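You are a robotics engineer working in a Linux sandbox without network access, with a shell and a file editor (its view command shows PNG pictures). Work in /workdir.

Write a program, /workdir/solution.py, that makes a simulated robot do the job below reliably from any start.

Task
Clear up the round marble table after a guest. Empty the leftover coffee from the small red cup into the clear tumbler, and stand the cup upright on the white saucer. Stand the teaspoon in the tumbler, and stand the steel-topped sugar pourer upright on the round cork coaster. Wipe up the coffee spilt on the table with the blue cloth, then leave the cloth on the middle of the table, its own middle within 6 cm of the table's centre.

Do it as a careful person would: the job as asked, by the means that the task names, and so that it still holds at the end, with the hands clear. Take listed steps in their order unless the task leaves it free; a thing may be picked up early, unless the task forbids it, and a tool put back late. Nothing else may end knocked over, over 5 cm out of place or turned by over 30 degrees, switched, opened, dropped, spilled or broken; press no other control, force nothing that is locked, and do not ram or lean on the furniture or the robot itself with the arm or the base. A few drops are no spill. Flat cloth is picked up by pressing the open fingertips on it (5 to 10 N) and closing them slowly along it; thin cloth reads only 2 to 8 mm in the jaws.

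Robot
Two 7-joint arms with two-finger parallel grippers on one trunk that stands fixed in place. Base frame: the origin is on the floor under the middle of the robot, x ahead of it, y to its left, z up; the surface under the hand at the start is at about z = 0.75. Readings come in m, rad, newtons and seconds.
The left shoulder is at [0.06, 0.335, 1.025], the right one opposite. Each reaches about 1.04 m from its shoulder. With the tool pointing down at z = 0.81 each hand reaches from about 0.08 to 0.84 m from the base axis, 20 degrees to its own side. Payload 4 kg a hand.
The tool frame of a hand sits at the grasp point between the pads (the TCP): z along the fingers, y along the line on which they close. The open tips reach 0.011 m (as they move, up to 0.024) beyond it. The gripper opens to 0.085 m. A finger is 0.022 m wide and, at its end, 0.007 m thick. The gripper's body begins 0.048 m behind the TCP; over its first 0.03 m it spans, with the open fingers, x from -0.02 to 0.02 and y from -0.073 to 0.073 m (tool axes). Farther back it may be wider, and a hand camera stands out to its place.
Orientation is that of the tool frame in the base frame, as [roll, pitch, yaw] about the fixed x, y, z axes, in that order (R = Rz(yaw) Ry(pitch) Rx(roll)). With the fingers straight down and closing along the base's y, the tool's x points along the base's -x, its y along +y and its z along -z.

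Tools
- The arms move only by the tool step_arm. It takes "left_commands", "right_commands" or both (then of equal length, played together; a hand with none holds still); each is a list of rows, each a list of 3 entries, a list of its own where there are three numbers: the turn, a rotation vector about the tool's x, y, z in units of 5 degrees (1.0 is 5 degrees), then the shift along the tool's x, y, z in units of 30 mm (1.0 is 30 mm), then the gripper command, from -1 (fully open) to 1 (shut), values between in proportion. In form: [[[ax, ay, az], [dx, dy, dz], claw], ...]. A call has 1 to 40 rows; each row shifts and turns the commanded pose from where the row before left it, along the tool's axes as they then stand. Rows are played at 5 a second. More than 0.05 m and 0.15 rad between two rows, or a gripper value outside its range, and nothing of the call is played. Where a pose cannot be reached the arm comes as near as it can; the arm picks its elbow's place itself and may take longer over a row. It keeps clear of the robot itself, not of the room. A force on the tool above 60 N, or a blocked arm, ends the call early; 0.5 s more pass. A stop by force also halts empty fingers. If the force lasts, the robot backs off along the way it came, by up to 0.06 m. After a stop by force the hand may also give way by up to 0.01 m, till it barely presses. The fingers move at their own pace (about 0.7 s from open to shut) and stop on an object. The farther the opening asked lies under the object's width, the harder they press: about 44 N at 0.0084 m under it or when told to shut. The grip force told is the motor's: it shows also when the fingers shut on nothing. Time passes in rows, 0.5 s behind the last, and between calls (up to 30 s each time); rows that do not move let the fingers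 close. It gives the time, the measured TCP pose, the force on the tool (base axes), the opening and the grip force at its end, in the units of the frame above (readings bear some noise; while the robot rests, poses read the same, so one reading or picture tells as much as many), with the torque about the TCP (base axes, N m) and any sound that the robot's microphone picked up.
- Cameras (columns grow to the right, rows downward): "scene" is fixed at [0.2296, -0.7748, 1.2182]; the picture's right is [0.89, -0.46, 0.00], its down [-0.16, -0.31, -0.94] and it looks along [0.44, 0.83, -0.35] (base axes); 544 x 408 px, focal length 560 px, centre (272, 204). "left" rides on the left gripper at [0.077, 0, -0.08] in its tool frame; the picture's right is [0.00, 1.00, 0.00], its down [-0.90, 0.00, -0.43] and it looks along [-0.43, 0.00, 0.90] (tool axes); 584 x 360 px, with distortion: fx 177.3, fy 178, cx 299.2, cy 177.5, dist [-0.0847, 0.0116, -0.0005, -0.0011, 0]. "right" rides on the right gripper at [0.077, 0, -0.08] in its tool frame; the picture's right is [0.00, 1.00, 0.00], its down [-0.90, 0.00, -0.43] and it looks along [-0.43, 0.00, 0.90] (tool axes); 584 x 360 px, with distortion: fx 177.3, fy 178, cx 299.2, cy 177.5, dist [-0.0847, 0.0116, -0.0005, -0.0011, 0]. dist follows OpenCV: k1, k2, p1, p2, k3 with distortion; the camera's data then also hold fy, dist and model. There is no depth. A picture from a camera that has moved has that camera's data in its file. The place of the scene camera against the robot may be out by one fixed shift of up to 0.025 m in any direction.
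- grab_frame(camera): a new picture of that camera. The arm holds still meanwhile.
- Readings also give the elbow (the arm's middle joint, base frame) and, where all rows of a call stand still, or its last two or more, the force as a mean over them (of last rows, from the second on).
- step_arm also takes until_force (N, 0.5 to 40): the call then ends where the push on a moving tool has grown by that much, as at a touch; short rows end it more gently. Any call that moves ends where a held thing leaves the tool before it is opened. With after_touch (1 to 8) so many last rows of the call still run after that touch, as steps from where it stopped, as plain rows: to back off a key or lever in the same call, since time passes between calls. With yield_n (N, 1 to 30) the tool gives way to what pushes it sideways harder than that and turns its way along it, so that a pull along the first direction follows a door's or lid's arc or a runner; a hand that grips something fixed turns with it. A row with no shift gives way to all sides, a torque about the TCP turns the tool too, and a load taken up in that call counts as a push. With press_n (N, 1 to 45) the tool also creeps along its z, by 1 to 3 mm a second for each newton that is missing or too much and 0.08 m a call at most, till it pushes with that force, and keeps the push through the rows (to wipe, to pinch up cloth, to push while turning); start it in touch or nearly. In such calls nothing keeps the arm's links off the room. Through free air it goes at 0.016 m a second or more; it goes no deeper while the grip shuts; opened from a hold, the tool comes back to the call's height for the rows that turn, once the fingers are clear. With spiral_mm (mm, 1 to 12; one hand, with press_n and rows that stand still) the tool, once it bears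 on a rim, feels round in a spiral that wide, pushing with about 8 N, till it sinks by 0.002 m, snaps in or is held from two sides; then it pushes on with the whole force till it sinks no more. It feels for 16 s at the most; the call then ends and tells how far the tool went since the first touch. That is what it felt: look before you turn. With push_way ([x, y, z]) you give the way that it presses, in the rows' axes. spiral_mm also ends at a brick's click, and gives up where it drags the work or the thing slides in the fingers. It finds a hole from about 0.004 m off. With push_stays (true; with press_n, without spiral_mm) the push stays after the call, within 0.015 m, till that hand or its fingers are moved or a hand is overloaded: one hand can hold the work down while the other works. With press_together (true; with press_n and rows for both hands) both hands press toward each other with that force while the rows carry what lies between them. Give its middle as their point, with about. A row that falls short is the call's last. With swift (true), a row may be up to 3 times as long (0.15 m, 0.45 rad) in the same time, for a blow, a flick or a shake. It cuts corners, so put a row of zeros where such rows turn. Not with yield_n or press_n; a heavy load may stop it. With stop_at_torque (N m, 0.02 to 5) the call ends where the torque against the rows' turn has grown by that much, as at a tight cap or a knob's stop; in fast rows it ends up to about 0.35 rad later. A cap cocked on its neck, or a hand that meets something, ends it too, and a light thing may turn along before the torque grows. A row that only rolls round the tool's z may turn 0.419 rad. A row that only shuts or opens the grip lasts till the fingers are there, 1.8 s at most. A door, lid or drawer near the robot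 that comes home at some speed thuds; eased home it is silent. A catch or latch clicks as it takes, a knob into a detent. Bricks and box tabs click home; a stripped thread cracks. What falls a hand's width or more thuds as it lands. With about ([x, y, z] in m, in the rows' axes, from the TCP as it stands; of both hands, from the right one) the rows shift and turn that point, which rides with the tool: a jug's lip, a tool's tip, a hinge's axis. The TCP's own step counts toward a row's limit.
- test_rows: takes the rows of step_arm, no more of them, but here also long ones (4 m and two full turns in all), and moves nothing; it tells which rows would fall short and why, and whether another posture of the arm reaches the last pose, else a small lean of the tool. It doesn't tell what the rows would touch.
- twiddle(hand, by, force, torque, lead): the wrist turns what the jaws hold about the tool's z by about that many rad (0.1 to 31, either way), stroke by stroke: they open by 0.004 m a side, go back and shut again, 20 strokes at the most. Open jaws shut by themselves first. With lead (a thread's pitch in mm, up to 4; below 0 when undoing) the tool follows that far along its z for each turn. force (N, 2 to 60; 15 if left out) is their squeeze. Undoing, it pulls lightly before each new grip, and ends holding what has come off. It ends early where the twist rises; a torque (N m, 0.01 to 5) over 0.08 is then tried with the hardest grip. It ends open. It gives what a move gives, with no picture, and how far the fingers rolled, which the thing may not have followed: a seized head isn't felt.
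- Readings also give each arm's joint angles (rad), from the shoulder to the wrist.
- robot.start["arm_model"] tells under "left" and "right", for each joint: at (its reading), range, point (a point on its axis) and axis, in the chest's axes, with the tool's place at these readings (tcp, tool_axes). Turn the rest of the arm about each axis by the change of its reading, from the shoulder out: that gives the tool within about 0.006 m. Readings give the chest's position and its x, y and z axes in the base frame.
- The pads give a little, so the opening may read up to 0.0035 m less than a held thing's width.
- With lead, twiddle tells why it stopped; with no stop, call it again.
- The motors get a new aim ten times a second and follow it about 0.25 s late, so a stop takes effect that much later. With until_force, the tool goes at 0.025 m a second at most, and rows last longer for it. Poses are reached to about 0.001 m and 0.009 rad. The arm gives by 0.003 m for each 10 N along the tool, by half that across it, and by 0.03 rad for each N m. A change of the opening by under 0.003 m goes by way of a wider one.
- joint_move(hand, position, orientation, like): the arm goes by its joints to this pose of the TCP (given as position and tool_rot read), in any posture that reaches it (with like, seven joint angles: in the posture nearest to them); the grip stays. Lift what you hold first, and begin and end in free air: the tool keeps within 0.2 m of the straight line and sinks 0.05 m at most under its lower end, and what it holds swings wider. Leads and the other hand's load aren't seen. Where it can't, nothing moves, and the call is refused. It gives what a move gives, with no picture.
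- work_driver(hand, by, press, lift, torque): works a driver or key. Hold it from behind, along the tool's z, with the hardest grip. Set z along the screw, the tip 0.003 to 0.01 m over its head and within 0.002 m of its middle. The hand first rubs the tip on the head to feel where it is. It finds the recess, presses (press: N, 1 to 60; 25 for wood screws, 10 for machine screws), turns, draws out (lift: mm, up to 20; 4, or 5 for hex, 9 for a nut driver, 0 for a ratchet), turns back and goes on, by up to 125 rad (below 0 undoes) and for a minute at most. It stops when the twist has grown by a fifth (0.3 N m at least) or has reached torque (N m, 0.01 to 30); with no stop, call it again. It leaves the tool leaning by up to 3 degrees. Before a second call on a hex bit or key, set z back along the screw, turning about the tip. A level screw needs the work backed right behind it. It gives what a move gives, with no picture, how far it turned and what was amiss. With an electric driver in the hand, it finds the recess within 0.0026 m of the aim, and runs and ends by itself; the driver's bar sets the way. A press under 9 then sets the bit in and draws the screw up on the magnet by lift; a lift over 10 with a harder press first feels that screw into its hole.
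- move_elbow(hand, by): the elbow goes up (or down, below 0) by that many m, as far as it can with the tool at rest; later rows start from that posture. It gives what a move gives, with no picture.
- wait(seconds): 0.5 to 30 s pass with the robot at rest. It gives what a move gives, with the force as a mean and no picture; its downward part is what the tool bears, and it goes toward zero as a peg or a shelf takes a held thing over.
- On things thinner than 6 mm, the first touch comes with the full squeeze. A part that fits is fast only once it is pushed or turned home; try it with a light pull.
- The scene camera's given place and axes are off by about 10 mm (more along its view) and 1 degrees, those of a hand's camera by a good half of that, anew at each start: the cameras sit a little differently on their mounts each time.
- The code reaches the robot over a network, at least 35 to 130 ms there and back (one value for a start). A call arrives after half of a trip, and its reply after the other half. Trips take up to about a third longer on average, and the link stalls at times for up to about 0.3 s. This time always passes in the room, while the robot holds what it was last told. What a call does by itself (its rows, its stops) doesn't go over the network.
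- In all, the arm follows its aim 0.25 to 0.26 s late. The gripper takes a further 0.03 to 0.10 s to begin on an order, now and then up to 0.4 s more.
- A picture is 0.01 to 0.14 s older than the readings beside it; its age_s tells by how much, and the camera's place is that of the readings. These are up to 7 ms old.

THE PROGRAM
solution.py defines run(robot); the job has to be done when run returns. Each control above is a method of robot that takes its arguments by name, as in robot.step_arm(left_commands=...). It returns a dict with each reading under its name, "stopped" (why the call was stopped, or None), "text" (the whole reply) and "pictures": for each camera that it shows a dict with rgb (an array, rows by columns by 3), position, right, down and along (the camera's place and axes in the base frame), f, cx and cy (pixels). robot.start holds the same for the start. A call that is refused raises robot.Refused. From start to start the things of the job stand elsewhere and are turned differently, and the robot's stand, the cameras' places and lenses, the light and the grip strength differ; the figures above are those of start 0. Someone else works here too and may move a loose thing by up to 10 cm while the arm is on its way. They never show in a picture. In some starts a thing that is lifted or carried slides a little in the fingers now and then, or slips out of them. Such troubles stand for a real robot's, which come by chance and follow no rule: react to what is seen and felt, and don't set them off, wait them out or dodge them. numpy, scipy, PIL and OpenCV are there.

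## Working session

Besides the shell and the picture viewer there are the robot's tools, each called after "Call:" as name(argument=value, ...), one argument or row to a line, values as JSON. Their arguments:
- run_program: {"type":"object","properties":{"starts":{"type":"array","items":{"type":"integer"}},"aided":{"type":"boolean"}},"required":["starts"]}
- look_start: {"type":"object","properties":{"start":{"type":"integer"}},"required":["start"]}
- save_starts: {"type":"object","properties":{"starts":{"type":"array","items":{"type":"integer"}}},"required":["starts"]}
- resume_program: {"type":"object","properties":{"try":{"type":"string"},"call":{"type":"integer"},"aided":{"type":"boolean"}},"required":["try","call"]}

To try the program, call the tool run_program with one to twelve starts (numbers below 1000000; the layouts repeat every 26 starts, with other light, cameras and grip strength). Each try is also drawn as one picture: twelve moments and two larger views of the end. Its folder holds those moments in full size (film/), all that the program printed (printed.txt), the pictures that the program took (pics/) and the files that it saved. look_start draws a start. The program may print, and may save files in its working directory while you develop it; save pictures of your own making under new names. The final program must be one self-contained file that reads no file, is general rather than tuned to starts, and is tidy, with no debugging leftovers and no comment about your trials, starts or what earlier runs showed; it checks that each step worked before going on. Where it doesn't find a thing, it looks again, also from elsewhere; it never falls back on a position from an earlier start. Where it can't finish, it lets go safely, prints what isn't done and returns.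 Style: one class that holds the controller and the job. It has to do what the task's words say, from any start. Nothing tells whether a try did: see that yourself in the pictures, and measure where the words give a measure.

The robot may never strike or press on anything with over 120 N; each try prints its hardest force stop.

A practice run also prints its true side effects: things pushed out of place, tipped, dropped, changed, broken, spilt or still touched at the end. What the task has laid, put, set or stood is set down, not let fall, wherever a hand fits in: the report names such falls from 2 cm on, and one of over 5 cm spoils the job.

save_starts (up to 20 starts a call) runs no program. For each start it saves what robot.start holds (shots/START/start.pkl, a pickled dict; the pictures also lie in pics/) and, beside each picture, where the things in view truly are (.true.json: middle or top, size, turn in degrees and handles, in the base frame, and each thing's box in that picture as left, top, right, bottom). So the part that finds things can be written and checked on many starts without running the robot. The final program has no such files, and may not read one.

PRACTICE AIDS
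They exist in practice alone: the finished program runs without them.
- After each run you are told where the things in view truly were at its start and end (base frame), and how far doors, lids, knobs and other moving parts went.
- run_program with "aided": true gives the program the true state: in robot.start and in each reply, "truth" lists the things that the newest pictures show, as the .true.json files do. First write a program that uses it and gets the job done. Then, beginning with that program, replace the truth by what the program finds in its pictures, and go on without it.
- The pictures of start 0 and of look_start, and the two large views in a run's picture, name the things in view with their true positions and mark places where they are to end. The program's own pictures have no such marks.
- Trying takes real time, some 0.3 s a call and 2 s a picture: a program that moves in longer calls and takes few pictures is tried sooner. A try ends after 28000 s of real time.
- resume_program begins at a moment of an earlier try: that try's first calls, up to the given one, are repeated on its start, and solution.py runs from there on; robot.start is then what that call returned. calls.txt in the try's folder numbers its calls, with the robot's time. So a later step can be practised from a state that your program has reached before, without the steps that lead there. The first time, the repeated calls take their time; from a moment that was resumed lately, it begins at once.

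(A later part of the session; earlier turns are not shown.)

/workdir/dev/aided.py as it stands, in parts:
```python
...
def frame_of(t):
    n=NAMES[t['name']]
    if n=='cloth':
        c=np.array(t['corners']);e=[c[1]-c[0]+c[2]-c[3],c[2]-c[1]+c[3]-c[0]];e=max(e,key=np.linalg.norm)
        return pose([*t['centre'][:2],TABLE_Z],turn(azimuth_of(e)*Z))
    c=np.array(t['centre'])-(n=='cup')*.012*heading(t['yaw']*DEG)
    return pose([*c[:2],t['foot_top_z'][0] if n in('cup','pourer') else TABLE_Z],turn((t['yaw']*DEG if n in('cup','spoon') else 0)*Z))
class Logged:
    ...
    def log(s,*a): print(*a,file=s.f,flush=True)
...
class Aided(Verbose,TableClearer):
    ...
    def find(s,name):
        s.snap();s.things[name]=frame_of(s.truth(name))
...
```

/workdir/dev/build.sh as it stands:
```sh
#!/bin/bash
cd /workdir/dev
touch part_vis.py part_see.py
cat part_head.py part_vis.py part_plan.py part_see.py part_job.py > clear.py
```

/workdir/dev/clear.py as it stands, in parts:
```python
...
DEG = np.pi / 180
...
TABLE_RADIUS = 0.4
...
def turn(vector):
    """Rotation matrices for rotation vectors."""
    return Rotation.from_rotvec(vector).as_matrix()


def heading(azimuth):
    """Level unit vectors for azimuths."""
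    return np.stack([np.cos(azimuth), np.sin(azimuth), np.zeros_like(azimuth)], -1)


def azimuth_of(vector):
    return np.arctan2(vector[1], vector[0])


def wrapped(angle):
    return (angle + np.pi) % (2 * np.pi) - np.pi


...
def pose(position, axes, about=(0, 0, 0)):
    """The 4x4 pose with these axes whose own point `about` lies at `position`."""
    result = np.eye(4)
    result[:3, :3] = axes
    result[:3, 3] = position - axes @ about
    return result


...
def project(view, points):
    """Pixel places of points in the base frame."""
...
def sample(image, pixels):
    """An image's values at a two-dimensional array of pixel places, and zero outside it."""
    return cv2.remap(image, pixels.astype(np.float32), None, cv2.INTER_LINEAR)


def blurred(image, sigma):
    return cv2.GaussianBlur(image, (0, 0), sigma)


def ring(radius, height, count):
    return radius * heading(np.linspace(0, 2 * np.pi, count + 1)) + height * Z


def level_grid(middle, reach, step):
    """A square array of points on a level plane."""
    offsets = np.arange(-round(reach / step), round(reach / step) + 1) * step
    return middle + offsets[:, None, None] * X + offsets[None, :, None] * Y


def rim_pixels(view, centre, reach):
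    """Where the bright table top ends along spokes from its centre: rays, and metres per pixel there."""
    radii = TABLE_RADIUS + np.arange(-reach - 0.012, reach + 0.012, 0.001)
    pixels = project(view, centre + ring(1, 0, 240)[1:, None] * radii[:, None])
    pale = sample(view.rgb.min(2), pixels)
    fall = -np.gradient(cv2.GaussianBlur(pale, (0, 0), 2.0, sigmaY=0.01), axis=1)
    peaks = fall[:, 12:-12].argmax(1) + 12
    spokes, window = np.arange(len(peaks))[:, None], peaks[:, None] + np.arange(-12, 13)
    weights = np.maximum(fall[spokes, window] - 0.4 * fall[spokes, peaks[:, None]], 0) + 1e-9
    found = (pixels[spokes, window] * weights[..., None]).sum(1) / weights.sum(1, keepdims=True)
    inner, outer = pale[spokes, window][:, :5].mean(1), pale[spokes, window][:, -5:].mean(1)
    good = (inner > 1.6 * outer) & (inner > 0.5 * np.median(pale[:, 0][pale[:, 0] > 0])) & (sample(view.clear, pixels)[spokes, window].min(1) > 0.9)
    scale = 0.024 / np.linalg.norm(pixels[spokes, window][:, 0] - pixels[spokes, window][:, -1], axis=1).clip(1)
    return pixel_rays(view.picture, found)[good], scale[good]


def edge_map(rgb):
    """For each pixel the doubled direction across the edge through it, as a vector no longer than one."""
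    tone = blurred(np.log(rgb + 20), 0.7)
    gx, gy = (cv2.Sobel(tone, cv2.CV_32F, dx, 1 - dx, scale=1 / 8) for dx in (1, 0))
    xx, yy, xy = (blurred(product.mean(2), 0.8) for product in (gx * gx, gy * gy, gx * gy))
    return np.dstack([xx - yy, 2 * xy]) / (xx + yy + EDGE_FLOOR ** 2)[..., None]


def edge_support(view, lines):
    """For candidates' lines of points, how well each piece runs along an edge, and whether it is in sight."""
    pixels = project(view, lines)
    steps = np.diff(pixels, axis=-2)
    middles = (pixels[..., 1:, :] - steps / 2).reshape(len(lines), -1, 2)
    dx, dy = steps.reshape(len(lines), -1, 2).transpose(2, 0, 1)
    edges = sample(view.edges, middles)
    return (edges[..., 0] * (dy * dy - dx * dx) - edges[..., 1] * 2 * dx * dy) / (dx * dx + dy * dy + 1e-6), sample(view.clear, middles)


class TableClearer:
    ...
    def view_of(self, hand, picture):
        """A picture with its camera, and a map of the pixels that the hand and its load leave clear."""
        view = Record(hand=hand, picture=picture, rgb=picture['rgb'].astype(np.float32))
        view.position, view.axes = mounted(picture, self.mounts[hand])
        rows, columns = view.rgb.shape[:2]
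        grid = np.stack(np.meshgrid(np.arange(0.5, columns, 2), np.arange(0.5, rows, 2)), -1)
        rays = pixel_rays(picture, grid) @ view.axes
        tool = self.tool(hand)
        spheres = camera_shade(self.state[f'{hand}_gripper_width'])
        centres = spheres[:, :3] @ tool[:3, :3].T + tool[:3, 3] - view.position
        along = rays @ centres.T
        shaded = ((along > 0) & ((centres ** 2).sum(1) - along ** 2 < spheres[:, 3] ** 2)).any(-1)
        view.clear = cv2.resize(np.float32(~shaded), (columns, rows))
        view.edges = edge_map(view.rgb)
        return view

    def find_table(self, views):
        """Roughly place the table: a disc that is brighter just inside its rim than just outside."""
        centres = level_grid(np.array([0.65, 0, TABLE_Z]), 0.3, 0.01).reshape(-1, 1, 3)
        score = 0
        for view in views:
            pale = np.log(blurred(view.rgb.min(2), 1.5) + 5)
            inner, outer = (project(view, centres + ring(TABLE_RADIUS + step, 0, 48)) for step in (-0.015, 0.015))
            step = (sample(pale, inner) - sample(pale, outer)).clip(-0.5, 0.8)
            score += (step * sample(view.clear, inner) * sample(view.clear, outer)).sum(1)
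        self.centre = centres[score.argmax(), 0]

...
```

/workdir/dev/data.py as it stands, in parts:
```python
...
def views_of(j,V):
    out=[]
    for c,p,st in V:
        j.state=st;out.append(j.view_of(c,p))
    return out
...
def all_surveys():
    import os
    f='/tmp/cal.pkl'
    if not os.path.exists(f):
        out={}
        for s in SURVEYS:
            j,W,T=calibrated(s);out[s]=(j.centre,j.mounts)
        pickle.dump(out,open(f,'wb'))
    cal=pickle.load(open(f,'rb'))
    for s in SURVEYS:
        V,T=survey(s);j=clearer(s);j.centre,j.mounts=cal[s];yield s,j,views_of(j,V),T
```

View /workdir/view/a.png

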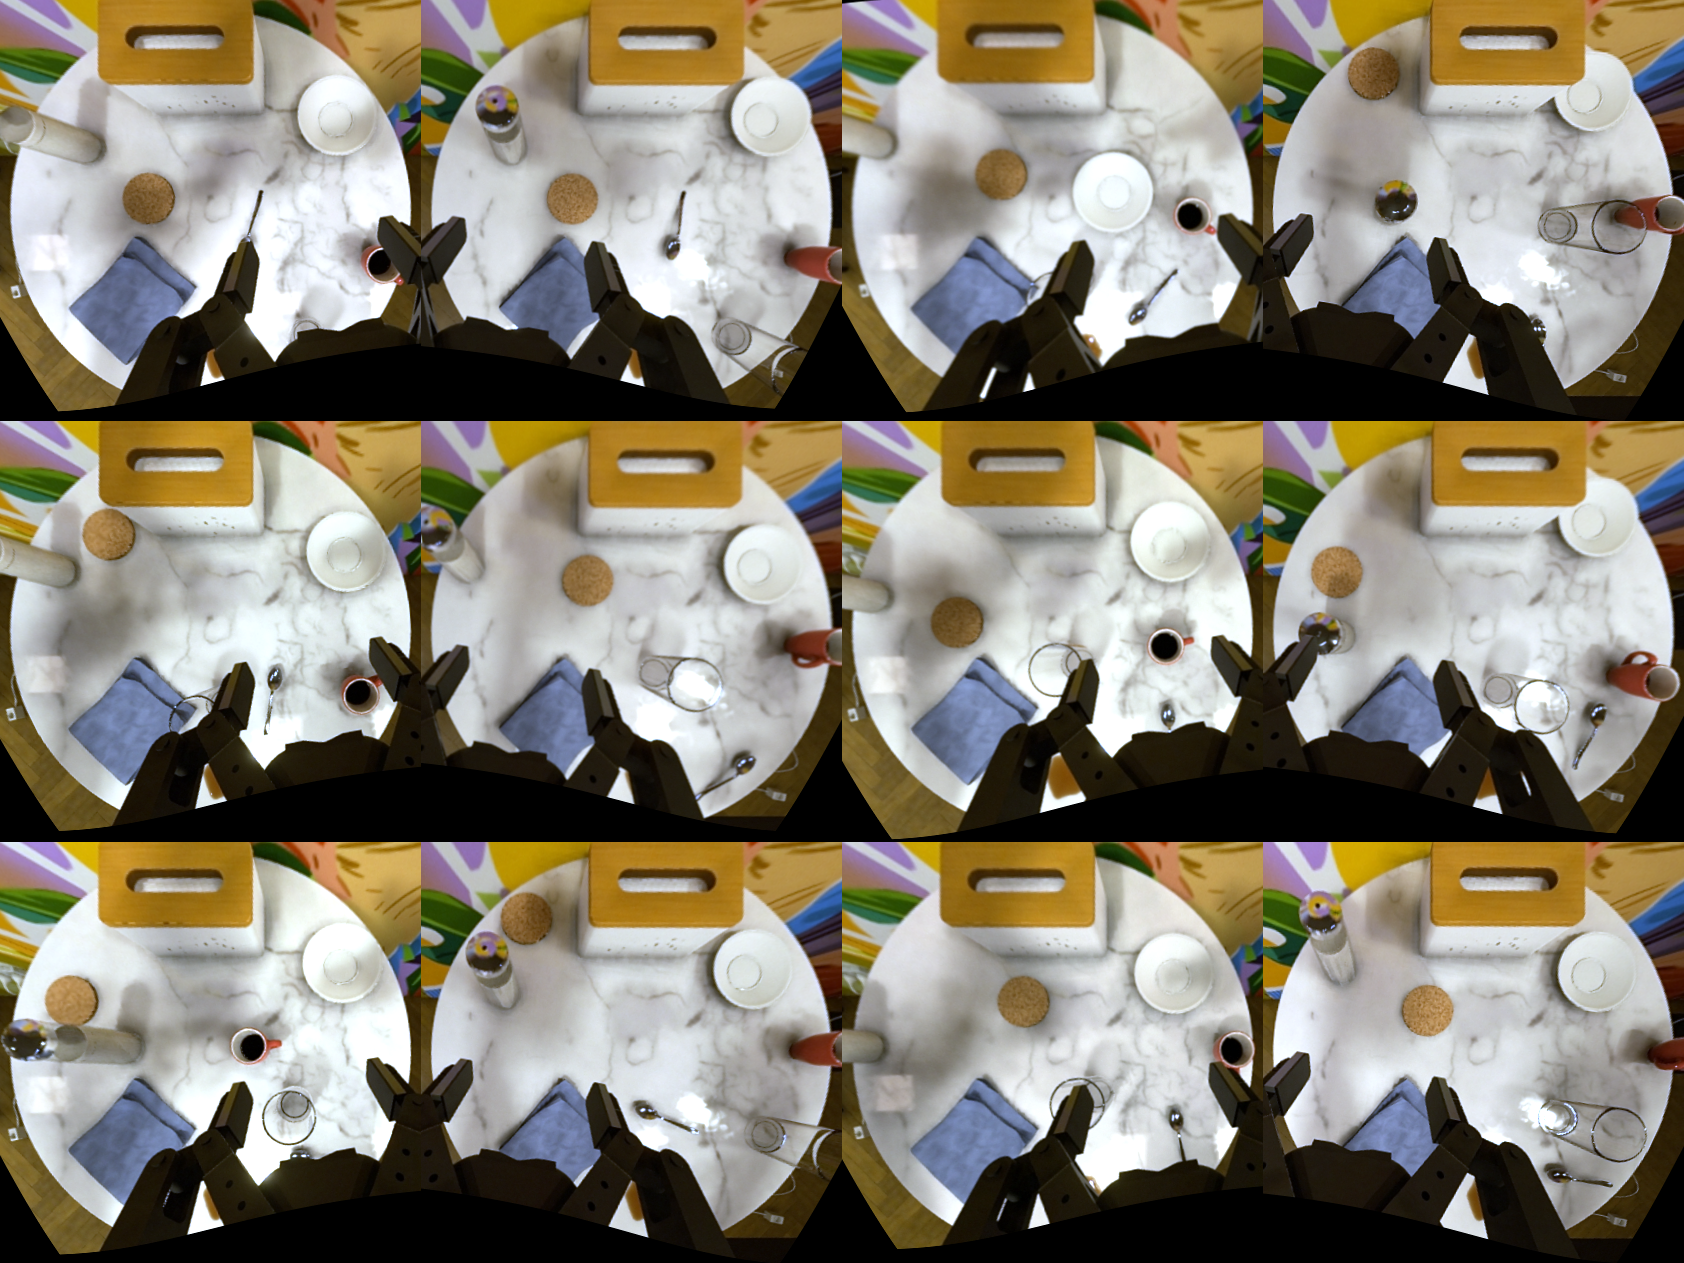

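```bash
cd /workdir/dev && python3 - <<'E'
p='part_vis.py';s=open(p).read()
s=s[:s.index("def edge_support")]
s+='''def ramp(values, low, high):
    return np.clip((values - low) / (high - low), 0, 1)


def colour_maps(rgb, white):
    """How far each pixel looks like each material, with the marble taken as white."""
    red, green, blue = np.log((blurred(rgb, 0.7) + 4) / (white + 4)).transpose(2, 0, 1)
    warm, yellow = red - green, green - blue
    grey = rgb[..., 1].astype(np.uint8)
    lit = ramp(green, -2.2, -1.7)
    return {
        'red': ramp(warm - 0.6 * yellow, 0.1, 0.3) * lit,
        'cork': ramp(warm, 0.1, 0.18) * ramp(warm, 0.5, 0.4) * ramp(yellow, 0.18, 0.3) * ramp(yellow, 0.9, 0.7),
        'amber': ramp(yellow, 0.6, 0.9) * ramp(warm, 0.15, 0.25),
        'blue': ramp(yellow, -0.1, -0.2) * ramp(warm, 0, -0.05) * lit,
        'stain': ramp(yellow, 0.05, 0.25) * ramp(warm, 0, 0.03),
        'plain': ramp(np.hypot(warm, 0.6 * yellow), 0.16, 0.08) * ramp(green, -0.9, -0.5),
        'dark': ramp(np.log((cv2.medianBlur(grey, 61) + 4.0) / (blurred(rgb[..., 1], 0.7) + 4)), 0.12, 0.4).astype(np.float32),
        'black': 1 - lit,
    }


def arc(radius, height, count, span=360):
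    """Points on a level circle, or on the part of it about the x axis."""
    return radius * heading(np.linspace(-span / 2, span / 2, count + 1) * DEG) + height * Z


def line(first, last, count):
    return np.linspace(first, last, count + 1)


def both_sides(points):
    return [points, points * [1, -1, 1]]


def pattern(lines, patches, least, facing=False, turning=False, origin=(0, 0, 0)):
    """What a thing looks like: lines that show as edges, and patches of (material, weight, points).

    The x axis of a `facing` pattern points at the camera; a `turning` one is tried at all azimuths.
    A score under `least` does not count as a find.
    """
    pieces = np.concatenate([np.stack([points[:-1], points[1:]], 1) for points in lines])
    return Record(pieces=pieces - origin, patches=[(name, weight, points - origin) for name, weight, points in patches],
                  least=least, facing=facing, turning=turning, origin=np.array(origin))


PATTERNS = {
    'cup': pattern(
        [arc(0.0285, 0.056, 24)],
        [('red', 0.4, arc(0.0295, 0.054, 16)), ('red', 0.2, arc(0.029, 0.042, 6, 120)), ('red', -0.4, arc(0.021, 0.056, 12))],
        0.5, facing=True),
    'cup handle': pattern(
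        both_sides(line((0.034, 0.005, 0.044), (0.05, 0.005, 0.042), 3)),
        [('red', 2, line((0.036, 0, 0.044), (0.051, 0, 0.041), 5)),
         ('red', -1, np.concatenate(both_sides(line((0.04, 0.012, 0.044), (0.052, 0.012, 0.042), 2))))],
        0.5, turning=True),
    'tumbler': pattern(
        [arc(0.0395, 0.092, 32), arc(0.034, 0.004, 6, 150), *both_sides(line((0.003, 0.035, 0.015), (0.003, 0.039, 0.075), 3))],
        [('dark', 0.4, arc(0.0395, 0.092, 24)), ('dark', -0.3, arc(0.047, 0.092, 16))],
        0.45, facing=True),
    'saucer': pattern(
        [arc(0.0735, 0.021, 40), arc(0.032, 0.008, 14)],
        [('plain', 0.2, arc(0.055, 0.014, 16)), ('dark', -0.5, arc(0.045, 0.011, 16))],
        0.55),
    'coaster': pattern(
        [arc(0.051, 0.005, 32)],
        [('cork', 0.8, arc(0.044, 0.006, 20)), ('cork', -0.5, arc(0.058, 0.004, 20))],
        0.9),
    'pourer': pattern(
        [arc(0.028, 0.125, 14, 220) * [-1, 1, 1], arc(0.028, 0.116, 10, 160), arc(0.028, 0.086, 6, 130), arc(0.035, 0.002, 8, 150),
         *both_sides(line((0.005, 0.034, 0.015), (0.005, 0.032, 0.075), 3))],
        [('plain', -0.4, arc(0.017, 0.131, 10)), ('plain', 0.4, np.vstack([arc(0.033, z, 3, 90) for z in (0.02, 0.05)])),
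         ('cork', -0.3, arc(0.017, 0.131, 10)), ('blue', -0.2, arc(0.017, 0.131, 10))],
        0.4, facing=True),
    'spoon': pattern(
        [*both_sides(line((-0.068, 0.004, 0.003), (0.014, 0.002, 0.011), 8)),
         arc(1, 0, 9, 300) * [0.023, 0.014, 1] + [0.047, 0, 0.009]],
        [('dark', 0.5, arc(0.007, 0.006, 5, 300) + 0.047 * X), ('dark', 0.5, line((-0.066, 0, 0.003), (0.014, 0, 0.011), 9)),
         ('plain', 0.3, np.concatenate(both_sides(line((-0.065, 0.014, 0), (0.01, 0.014, 0), 4)))),
         ('dark', -0.5, np.concatenate(both_sides(line((-0.065, 0.012, 0), (0.01, 0.012, 0), 4))))],
        0.8, turning=True, origin=(0.047, 0, 0)),
    'standing spoon': pattern(
        both_sides(line((0.012, 0.003, 0.056), (0.058, 0.004, 0.122), 8)),
        [('dark', 0.5, line((0.026, 0, 0.076), (0.058, 0, 0.122), 8))],
        0.5, turning=True),
    'tissue box': pattern(
        [*both_sides(line((-0.05, 0.115, 0.09), (0.05, 0.115, 0.09), 4)),
         *(line((x, -0.1, 0.09), (x, 0.1, 0.09), 8) for x in (-0.061, 0.061))],
        [('amber', 0.3, arc(0.04, 0.09, 7, 315)),
         ('amber', 1, np.array([(x, y, 0.09) for x in (-0.05, 0.05) for y in (-0.1, -0.05, 0, 0.05, 0.1)])),
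         ('amber', -0.5, np.array([(x, y, 0.09) for x in (-0.075, 0, 0.075) for y in (-0.13, 0.13)]))],
        1.0, turning=True),
}


def likeness(views, look, spots, yaws):
    """How well a pattern fits the pictures at each of the spots, turned by each of the yaws."""
    totals, counts = np.zeros((2, 1 + len(look.patches), len(spots)))
    points = np.concatenate([look.pieces.reshape(-1, 3), *(points for _, _, points in look.patches)]).astype(np.float32)
    splits = np.cumsum([2 * len(look.pieces), *(len(points) for _, _, points in look.patches)])[:-1]
    for view in views:
        offsets = view.position - spots
        axes = turn((np.arctan2(offsets[:, 1], offsets[:, 0]) if look.facing else yaws)[:, None] * Z).astype(np.float32)
        ends, *patches = np.split(project(view, points @ axes.transpose(0, 2, 1) + spots[:, None]), splits, 1)
        middles, (dx, dy) = (ends[:, ::2] + ends[:, 1::2]) / 2, (ends[:, 1::2] - ends[:, ::2]).transpose(2, 0, 1)
        edges = sample(view.edges, middles)
        along = (edges[..., 0] * (dy * dy - dx * dx) - edges[..., 1] * 2 * dx * dy) / (dx * dx + dy * dy + 1e-6)
        values = [along] + [weight * sample(view.maps[name], pixels) for (name, weight, _), pixels in zip(look.patches, patches)]
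        nearness = np.minimum(0.4 / np.linalg.norm(offsets, axis=1), 1.5) ** 2
        for k, (value, pixels) in enumerate(zip(values, [middles, *patches])):
            clear = sample(view.clear, pixels)
            totals[k] += nearness * (value * clear).mean(1)
            counts[k] += nearness * clear.mean(1)
    return totals / (counts + 0.05 * len(views))


def best_fit(views, look, spots):
    """The pose, starting from one of the spots, at which a pattern fits best, and its score."""
    def best(spots, yaws, count):
        scores = np.concatenate([likeness(views, look, spots[k:k + 8000], yaws[k:k + 8000]).sum(0)
                                 for k in range(0, len(spots), 8000)])
        order = np.argsort(-scores)[:count]
        return spots[order], yaws[order], scores[order]

    def spread(spots, yaws, shifts, turns):
        shape = (len(spots), len(shifts), len(turns))
        return (np.broadcast_to(spots[:, None, None] + shifts[:, None], (*shape, 3)).reshape(-1, 3),
                np.broadcast_to(yaws[:, None, None] + turns, shape).reshape(-1))

    fixed, yaws = len(spots) == 1, np.zeros(len(spots))
    if look.turning:
        spots = spots[np.argsort(-likeness(views, look, spots, yaws)[1])[:400]]
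        spots, yaws = spread(spots, yaws[:400], np.zeros((1, 3)), np.arange(0, 360, 6) * DEG)
    for count, step in ((40, 0.002), (4, 0.0007)):
        spots, yaws, _ = best(spots, yaws, count)
        shifts = level_grid(np.zeros(3), 0 if fixed else 2 * step, step).reshape(-1, 3)
        spots, yaws = spread(spots, yaws, shifts, np.arange(-2, 3) * 12 * step if look.turning else np.zeros(1))
    (spot,), (yaw,), (score,) = best(spots, yaws, 1)
    return pose(spot, turn(yaw * Z), look.origin), score
'''
s=s.replace('''def ring(radius, height, count):
    return radius * heading(np.linspace(0, 2 * np.pi, count + 1)) + height * Z


''','').replace("ring(1, 0, 240)","arc(1, 0, 240)")
s=s.replace("xx, yy, xy = (blurred(product.mean(2), 0.8) for product in","xx, yy, xy = (blurred(term.mean(2), 0.8) for term in")
open(p,'w').write(s)
p='part_see.py';s=open(p).read()
s=s.replace("ring(TABLE_RADIUS + step","arc(TABLE_RADIUS + step")
s=s.replace("""        view.edges = edge_map(view.rgb)
""","""        return view

    def read(self, view):
        \"\"\"Add the edge and colour maps to a view.\"\"\"
        pixels = project(view, level_grid(self.centre, 0.7 * TABLE_RADIUS, 0.01))
        colours = sample(view.rgb, pixels)[sample(view.clear, pixels) > 0.9]
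        view.edges, view.maps = edge_map(view.rgb), colour_maps(view.rgb, np.median(colours, 0))
""")
open(p,'w').write(s)
p='data.py';s=open(p).read()
s=s.replace("yield s,j,views_of(j,V),T","yield s,j,[j.read(v) for v in views_of(j,V)],T")
open(p,'w').write(s)
E
./build.sh; cat > /tmp/t2.py <<'E'
import sys,time;sys.path.insert(0,'/workdir/dev')
from data import *
from clear import *
from aided import frame_of
np.set_printoptions(precision=1,suppress=True,linewidth=200)
names=sys.argv[1].split(',');res={n:[] for n in names}
for s,j,W,T in all_surveys():
    W=[W[k] for k in (0,1,2,3,4,6,7,8)]
    F={n:frame_of(t) for n,t in T.items() if n!='table'};F['tissue box']=pose(np.array(T['table']['top'])+[.247,0,0],np.eye(3))
    g=level_grid(j.centre,.39,.006).reshape(-1,3);g=g[np.linalg.norm(g-j.centre,axis=1)<.385]
    for n in names:
        t=time.time();L=PATTERNS[n];f,sc=best_fit(W,L,g);dt=time.time()-t
        P=F[n][:3,3]+F[n][:3,:3]@L.origin
        f2,sc2=best_fit(W,L,g[np.linalg.norm(g-P,axis=1)>(.03 if n!='tissue box' else .06)])
        if n=='cup': h,hs=best_fit(W,PATTERNS['cup handle'],f[None,:3,3]);f=h
        e=(f[:2,3]-F[n][:2,3])*1000;dy=wrapped(azimuth_of(f[:,0])-azimuth_of(F[n][:,0]))/DEG
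        near=min(F,key=lambda m:np.linalg.norm(F[m][:3,3]-f2[:3,3]))
        res[n].append('%d: e(%.1f %.1f) y%.0f s%.2f%s/%.2f@%s%d %.1fs'%(s,*e,dy,sc,' h%.2f'%hs if n=='cup' else '',sc2,near[:3],np.linalg.norm(F[near][:3,3]-f2[:3,3])*100,dt))
for n in names: print(n);print('  '+' | '.join(res[n]))
E
export OMP_NUM_THREADS=1 OPENBLAS_NUM_THREADS=1; rm -f /tmp/cal.pkl; python3 -c "
import sys;sys.path.insert(0,'/workdir/dev')
from data import *
next(all_surveys())"; (python3 /tmp/t2.py cup,tumbler,saucer,coaster > /tmp/o1.txt 2>&1 & python3 /tmp/t2.py "pourer,spoon,tissue box" > /tmp/o2.txt 2>&1; wait); cat /tmp/o1.txt /tmp/o2.txt
```

```text
cup
  1: e(1.7 -1.9) y5 s1.13 h1.50/0.39@tum15 1.9s | 2: e(-0.4 -2.5) y5 s0.94 h1.23/0.41@tum14 1.0s | 3: e(-3.2 -3.4) y7 s1.02 h1.16/0.43@spo8 1.2s | 5: e(1.7 -2.4) y0 s1.10 h0.41/0.40@tum13 1.0s | 6: e(-1.5 -2.4) y-2 s0.89 h2.00/0.41@spo14 1.0s | 7: e(2.7 -1.8) y2 s0.96 h1.10/0.39@spo20 1.0s | 8: e(-0.4 -1.2) y-5 s1.09 h1.04/0.35@tum15 1.0s | 9: e(-0.5 -1.6) y2 s1.10 h1.33/0.39@spo20 1.3s | 10: e(0.5 -2.7) y-0 s0.99 h1.08/0.41@spo14 1.2s | 11: e(-1.4 -3.6) y1 s1.04 h1.44/0.33@tum20 1.1s | 12: e(-1.4 -3.2) y-0 s1.06 h1.72/0.37@spo16 1.1s
tumbler
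  1: e(1.0 -0.6) y0 s0.90/0.36@pou1 2.4s | 2: e(-0.1 -0.7) y0 s1.02/0.36@pou1 1.7s | 3: e(-1.8 -2.5) y0 s0.98/0.41@pou0 2.0s | 5: e(0.6 -0.1) y0 s0.99/0.32@pou1 1.7s | 6: e(-0.9 -1.4) y0 s1.00/0.34@pou1 1.8s | 7: e(0.6 -0.2) y0 s0.99/0.31@pou1 1.9s | 8: e(-2.4 -1.1) y0 s1.04/0.35@pou0 2.1s | 9: e(-1.3 -1.3) y0 s1.03/0.43@pou0 2.5s | 10: e(-0.2 -1.1) y0 s0.88/0.36@pou1 2.2s | 11: e(-1.2 -1.7) y0 s1.05/0.33@tis8 1.8s | 12: e(-2.1 -1.8) y0 s1.05/0.31@tis8 2.1s
saucer
  1: e(5.7 2.0) y0 s0.90/0.44@clo14 2.1s | 2: e(2.2 0.9) y0 s0.99/0.48@clo15 2.2s | 3: e(-0.8 -0.5) y0 s0.86/0.48@clo15 2.2s | 5: e(4.0 1.5) y0 s0.87/0.45@clo15 1.9s | 6: e(1.8 -0.4) y0 s0.85/0.47@clo15 2.3s | 7: e(5.6 0.8) y0 s0.85/0.46@clo15 2.2s | 8: e(-1.7 0.9) y0 s0.85/0.49@sau2 2.9s | 9: e(1.4 1.0) y0 s0.87/0.48@pou10 2.2s | 10: e(3.0 0.2) y0 s0.88/0.45@clo15 2.5s | 11: e(1.8 0.9) y0 s0.87/0.46@clo15 1.9s | 12: e(1.2 -0.5) y0 s0.86/0.46@clo15 2.5s
coaster
  1: e(0.0 -0.3) y0 s1.64/0.80@tum15 1.5s | 2: e(-0.5 0.3) y0 s1.63/0.82@tum15 1.3s | 3: e(-2.1 -3.2) y0 s1.34/0.79@spo8 1.2s | 5: e(0.6 -1.1) y0 s1.56/0.80@tum14 1.3s | 6: e(-1.5 -0.4) y0 s1.62/0.82@spo13 1.7s | 7: e(-0.1 -0.8) y0 s1.63/0.83@spo21 1.4s | 8: e(-2.3 -2.4) y0 s1.40/0.85@tum17 2.0s | 9: e(-1.3 -2.0) y0 s1.27/0.81@spo20 1.5s | 10: e(-1.0 -0.8) y0 s1.38/0.78@spo15 1.3s | 11: e(-1.5 -1.5) y0 s1.60/0.78@tum21 1.2s | 12: e(-1.5 -1.2) y0 s1.61/0.81@spo17 1.4s
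pourer
  1: e(0.7 0.3) y0 s0.89/0.53@tum0 5.1s | 2: e(0.8 2.0) y0 s0.82/0.48@tis8 1.8s | 3: e(-1.5 -0.9) y0 s0.93/0.48@tis8 1.8s | 5: e(-0.4 1.5) y0 s0.83/0.48@tis7 2.3s | 6: e(2.8 -0.4) y0 s0.80/0.45@tis8 2.4s | 7: e(1.6 0.1) y0 s0.80/0.48@tis8 2.3s | 8: e(-1.4 0.3) y0 s0.86/0.49@tis7 2.2s | 9: e(0.0 0.7) y0 s0.94/0.48@tis8 2.2s | 10: e(1.8 0.2) y0 s0.86/0.49@tum0 2.4s | 11: e(-1.5 0.6) y0 s0.72/0.46@tis7 3.6s | 12: e(1.2 -1.2) y0 s0.83/0.48@tis8 3.0s
spoon
  1: e(1.3 0.4) y1 s2.04/1.44@clo7 3.2s | 2: e(0.4 -0.5) y1 s1.98/1.52@clo7 4.0s | 3: e(-2.6 -2.4) y2 s1.67/1.43@tis6 3.3s | 5: e(1.8 -1.4) y-1 s1.88/1.41@clo7 4.2s | 6: e(2.1 -1.3) y-1 s1.74/1.45@clo7 3.5s | 7: e(2.2 -0.0) y0 s1.57/1.46@clo7 3.7s | 8: e(-2.4 0.3) y-2 s1.80/1.50@clo7 4.0s | 9: e(0.3 -1.8) y1 s1.84/1.44@clo7 3.5s | 10: e(1.7 -0.4) y0 s1.98/1.49@tis6 4.6s | 11: e(0.7 -2.2) y-1 s1.65/1.36@clo7 3.8s | 12: e(0.1 -3.2) y0 s1.74/1.49@tis6 3.8s
tissue box
  1: e(-2.0 0.7) y-179 s1.77/1.21@tis5 3.5s | 2: e(-2.8 -1.1) y-177 s1.76/1.20@tis5 2.6s | 3: e(-6.8 -2.9) y4 s1.75/1.22@tis7 3.3s | 5: e(-4.4 1.2) y-178 s1.75/1.18@tis5 3.2s | 6: e(-2.5 -3.4) y-179 s1.72/1.17@tis5 3.4s | 7: e(-0.7 0.1) y-178 s1.76/1.18@tis5 3.7s | 8: e(-4.7 -0.4) y-179 s1.76/1.21@tis5 3.0s | 9: e(-3.6 -0.3) y-0 s1.77/1.18@tis5 3.3s | 10: e(-3.3 -1.5) y-176 s1.76/1.20@tis5 4.0s | 11: e(-4.2 -0.4) y-177 s1.76/1.17@tis5 3.1s | 12: e(-6.5 -2.2) y-177 s1.79/1.20@tis5 3.5s
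```

```bash
cd /workdir; wc -l dev/*.py; cat dev/build.sh; cat dev/part_head.py
```

```text
   100 dev/aided.py
   983 dev/clear.py
    50 dev/data.py
    57 dev/fake.py
   206 dev/part_head.py
   297 dev/part_job.py
   214 dev/part_plan.py
    58 dev/part_see.py
   208 dev/part_vis.py
  2173 total
#!/bin/bash
cd /workdir/dev
touch part_vis.py part_see.py
cat part_head.py part_vis.py part_plan.py part_see.py part_job.py > clear.py
"""Clear up a round cafe table with two arms and their hand cameras."""
from itertools import islice, product
from types import SimpleNamespace as Record

import cv2
import numpy as np
from scipy.optimize import least_squares
from scipy.spatial.transform import Rotation

SIDE = {'left': 1, 'right': -1}
OTHER = {'left': 'right', 'right': 'left'}
X, Y, Z = np.eye(3)
DEG = np.pi / 180
TABLE_Z = 0.75
TABLE_RADIUS = 0.4
FREE_Z = 1.0             # above this height a hand may swing by its joints
WIDE = 0.085             # the gripper's full opening
CAMERA_AT = np.array([0.077, 0.0, -0.08])
REST_JOINTS = [0.77, -0.89, 0.79, 2.26, 0.42, 1.0, 0.3]
MOUNT_DOUBT = [0.004, 0.004, 0.008] + [0.007] * 3   # likely error of a hand camera's place and axes
EDGE_FLOOR = 0.008       # relative change per pixel below which an edge counts for little
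ATTEMPTS = 5

# Outlines as rounded boxes: half length, half width, corner radius, height.
OUTLINES = {
    'cup': (0, 0, 0.05, 0.056),
    'tumbler': (0, 0, 0.04, 0.092),
    'saucer': (0, 0, 0.075, 0.02),
    'coaster': (0, 0, 0.05, 0.006),
    'pourer': (0, 0, 0.034, 0.135),
    'spoon': (0.056, 0, 0.014, 0.014),
    'standing spoon': (0.03, 0, 0.012, 0.128),
    'cloth': (0.085, 0.07, 0.01, 0.02),
    'tissue box': (0.055, 0.108, 0.012, 0.092),
}
# Carried things as spheres in their own frames: x, y, z, radius.
LOADS = {
    'cup': [(0, 0, 0.03, 0.034), (0.04, 0, 0.034, 0.016)],
    'pourer': [(0, 0, 0.028, 0.036), (0, 0, 0.07, 0.033), (0, 0, 0.11, 0.028)],
    'spoon': [(0.054, 0, 0.006, 0.015), (0.015, 0, 0.01, 0.008), (-0.062, 0, 0.003, 0.008)],
    'cloth': [(x, y, 0.0, 0.02) for x in (-0.06, -0.02, 0.02, 0.06) for y in (-0.02, 0.02)],
}
SEAT_HEIGHT = {'saucer': 0.009, 'coaster': 0.006}
GRIP_HEIGHT = {'cup': 0.035, 'pourer': 0.102}
GRIP_WIDTHS = {'cup': (0.052, 0.066), 'pourer': (0.05, 0.067), 'spoon': (0.0015, 0.014),
               'cloth': (0.0015, 0.04)}
CUP_RIM = (0.03, 0.056)          # radius, height
TUMBLER_RIM = (0.04, 0.092)
TUMBLER_FLOOR = 0.013
SPOON_GRIP = -0.024              # along the spoon from its middle toward the bowl
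SPOON_TIP = np.array([0.07, 0.0, 0.008])
SPOON_OPENING = 0.028
CLOTH_HANG = 0.06
CLOTH_RELEASE = 0.06
WIPE_HEIGHT = 0.04
CLOTH_LEANS = np.array([(0, 0, 0), (0, -18, 0), (0, 18, 0), (-14, 0, 0), (14, 0, 0)]) * DEG
# The cup's tilt in degrees, and its lip's height over the tumbler's rim.
POUR_ARC = [(0, 0.085), (18, 0.066), (36, 0.05), (54, 0.041), (72, 0.035), (90, 0.031), (108, 0.03)]


def turn(vector):
    """Rotation matrices for rotation vectors."""
    return Rotation.from_rotvec(vector).as_matrix()


def heading(azimuth):
    """Level unit vectors for azimuths."""
    return np.stack([np.cos(azimuth), np.sin(azimuth), np.zeros_like(azimuth)], -1)


def azimuth_of(vector):
    return np.arctan2(vector[1], vector[0])


def wrapped(angle):
    return (angle + np.pi) % (2 * np.pi) - np.pi


def leaning(azimuth, tilt):
    """Tool axes with the fingers tilted from straight down toward an azimuth, camera on top."""
    return turn(azimuth * Z) @ turn(-tilt * Y) @ np.diag([1.0, -1.0, -1.0])


def pose(position, axes, about=(0, 0, 0)):
    """The 4x4 pose with these axes whose own point `about` lies at `position`."""
    result = np.eye(4)
    result[:3, :3] = axes
    result[:3, 3] = position - axes @ about
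    return result


def shifted(frame, by):
    return pose(frame[:3, 3] + by, frame[:3, :3])


def backed(frame, distance):
    """A tool pose drawn back along its fingers."""
    return shifted(frame, -distance * frame[:3, 2])


def raised(frame, height):
    """A pose lifted straight up to at least this height."""
    return shifted(frame, max(height - frame[2, 3], 0) * Z)


def vantage(frame, point):
    """A tool pose moved level until its camera sees a point just ahead of the fingers."""
    camera = frame[:3, :3] @ CAMERA_AT + frame[:3, 3]
    sight = frame[:3, :3] @ turn(-15 * DEG * Y) @ Z
    return shifted(frame, point - camera - sight * (point[2] - camera[2]) / sight[2])


def gap(first, second):
    """Shift and rotation vector from one pose, or stack of poses, to another."""
    rotation = second[..., :3, :3] @ np.swapaxes(first[..., :3, :3], -1, -2)
    return second[..., :3, 3] - first[..., :3, 3], Rotation.from_matrix(rotation).as_rotvec()


def advanced(frame, shift, spin):
    """A pose, or stack of poses, shifted and turned in base axes."""
    result = frame.copy()
    result[..., :3, 3] += shift
    result[..., :3, :3] = turn(spin) @ frame[..., :3, :3]
    return result


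def fingertip_reach(opening):
    return 0.024 - 0.013 * ((opening - 0.012) / 0.073) ** 2


def hand_spheres(opening):
    """The gripper and its camera as spheres in tool axes; the four finger ends come first."""
    half, tip = opening / 2, fingertip_reach(opening)
    joint, knuckle = np.array([half + 0.019, tip - 0.051]), np.array([0.049, -0.064]) + opening * np.array([0.08, -0.27])
    finger = [(half + 0.002, tip - 0.009, 0.012), (half + 0.005, tip - 0.03, 0.014), (*joint, 0.015),
              (*(joint + knuckle) / 2, 0.015), (*knuckle, 0.015)]
    spheres = [(0, side * y, z, radius) for y, z, radius in finger for side in (1, -1)]
    spheres += [(0, 0, -0.095, 0.04), (0, 0, -0.135, 0.045), (0, 0, -0.18, 0.047),
                (0.082, 0, -0.092, 0.03), (-0.033, 0, -0.092, 0.03),
                (0.05, 0.022, -0.15, 0.034), (0.05, -0.022, -0.15, 0.034)]
    return np.array(spheres)


def camera_shade(opening):
    """Spheres in tool axes that cover what the hand camera sees of its own gripper."""
    half, tip = opening / 2, fingertip_reach(opening)
    finger = [(0.004, half + 0.003, tip - 0.006, 0.011), (0.004, half + 0.004, tip - 0.017, 0.011),
              (0.004, half + 0.006, tip - 0.03, 0.013), (0.005, half + 0.016, tip - 0.044, 0.018),
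              (0.008, 0.6 * half + 0.004, tip - 0.06, 0.015), (0.005, 0.6 * half + 0.032, tip - 0.066, 0.021),
              (0.005, 0.052, -0.075, 0.025), (0.008, 0.012, -0.076, 0.028)]
    return np.array([(x, side * y, z, radius) for x, y, z, radius in finger for side in (1, -1)])


def box_distances(points, boxes):
    """Distances from points to upright rounded boxes (x, y, yaw, half length, half width, radius, top)."""
    x, y, yaw, length, width, radius, top = boxes.astype(np.float32).T
    points = points.astype(np.float32)[..., None]
    dx, dy = points[..., 0, :] - x, points[..., 1, :] - y
    along = np.maximum(np.abs(dx * np.cos(yaw) + dy * np.sin(yaw)) - length, 0)
    across = np.maximum(np.abs(dy * np.cos(yaw) - dx * np.sin(yaw)) - width, 0)
    beside = np.maximum(np.sqrt(along ** 2 + across ** 2) - radius, 0)
    return np.sqrt(beside ** 2 + np.maximum(points[..., 2, :] - top, 0) ** 2)


def arm_chain(model, chest):
    """An arm's joint axes and limits in the base frame."""
    axes = np.array(model['axis'])
    axes /= np.linalg.norm(axes, axis=1, keepdims=True)
    skew = np.array([np.cross(np.eye(3), axis) for axis in axes])
    tool_axes = Rotation.from_matrix(np.array(model['tool_axes']).T).as_matrix()
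    low, high = np.array(model['range']).T
    return Record(at=np.array(model['at']), low=low, high=high, points=np.array(model['point']) + chest,
                  axes=axes, skew=skew, skew2=skew @ skew, tool=pose(np.array(model['tcp']) + chest, tool_axes))


def forward(arm, joints):
    """Tool poses, joint places and joint axes for a stack of postures."""
    count = len(joints)
    rotation, offset = np.tile(np.eye(3), (count, 1, 1)), np.zeros((count, 3))
    points, axes = np.empty((2, count, 7, 3))
    for j, angle in enumerate((joints - arm.at).T[..., None, None]):
        points[:, j], axes[:, j] = rotation @ arm.points[j] + offset, rotation @ arm.axes[j]
        rotation = rotation @ (np.eye(3) + np.sin(angle) * arm.skew[j] + (1 - np.cos(angle)) * arm.skew2[j])
        offset = points[:, j] - rotation @ arm.points[j]
    tools = np.tile(np.eye(4), (count, 1, 1))
    tools[:, :3] = rotation @ arm.tool[:3]
    tools[:, :3, 3] += offset
    return tools, points, axes


def inverse(arm, joints, goals, rounds):
    """Postures drawn toward goal poses by least joint motion, and how far they still were from them."""
    for _ in range(rounds):
        tools, points, axes = forward(arm, joints)
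        shift, spin = gap(tools, goals)
        error = np.concatenate([shift, 0.3 * spin], 1)
        columns = np.concatenate([np.cross(axes, tools[:, None, :3, 3] - points), 0.3 * axes], 2)
        normal = columns.transpose(0, 2, 1) @ columns + 1e-4 * np.eye(6)
        step = (columns @ np.linalg.solve(normal, error[..., None]))[..., 0]
        joints = joints + step / np.maximum(np.abs(step).max(1, keepdims=True) / 0.5, 1)
    return joints, np.linalg.norm(error, axis=1)


def stage(options, opening, load=None, takes=None, ignore=()):
    """One part of an errand: `options` yields the legs that a route may go on by, each with its cost."""
    return Record(options=options, opening=opening, load=load, takes=takes, ignore=ignore)
```

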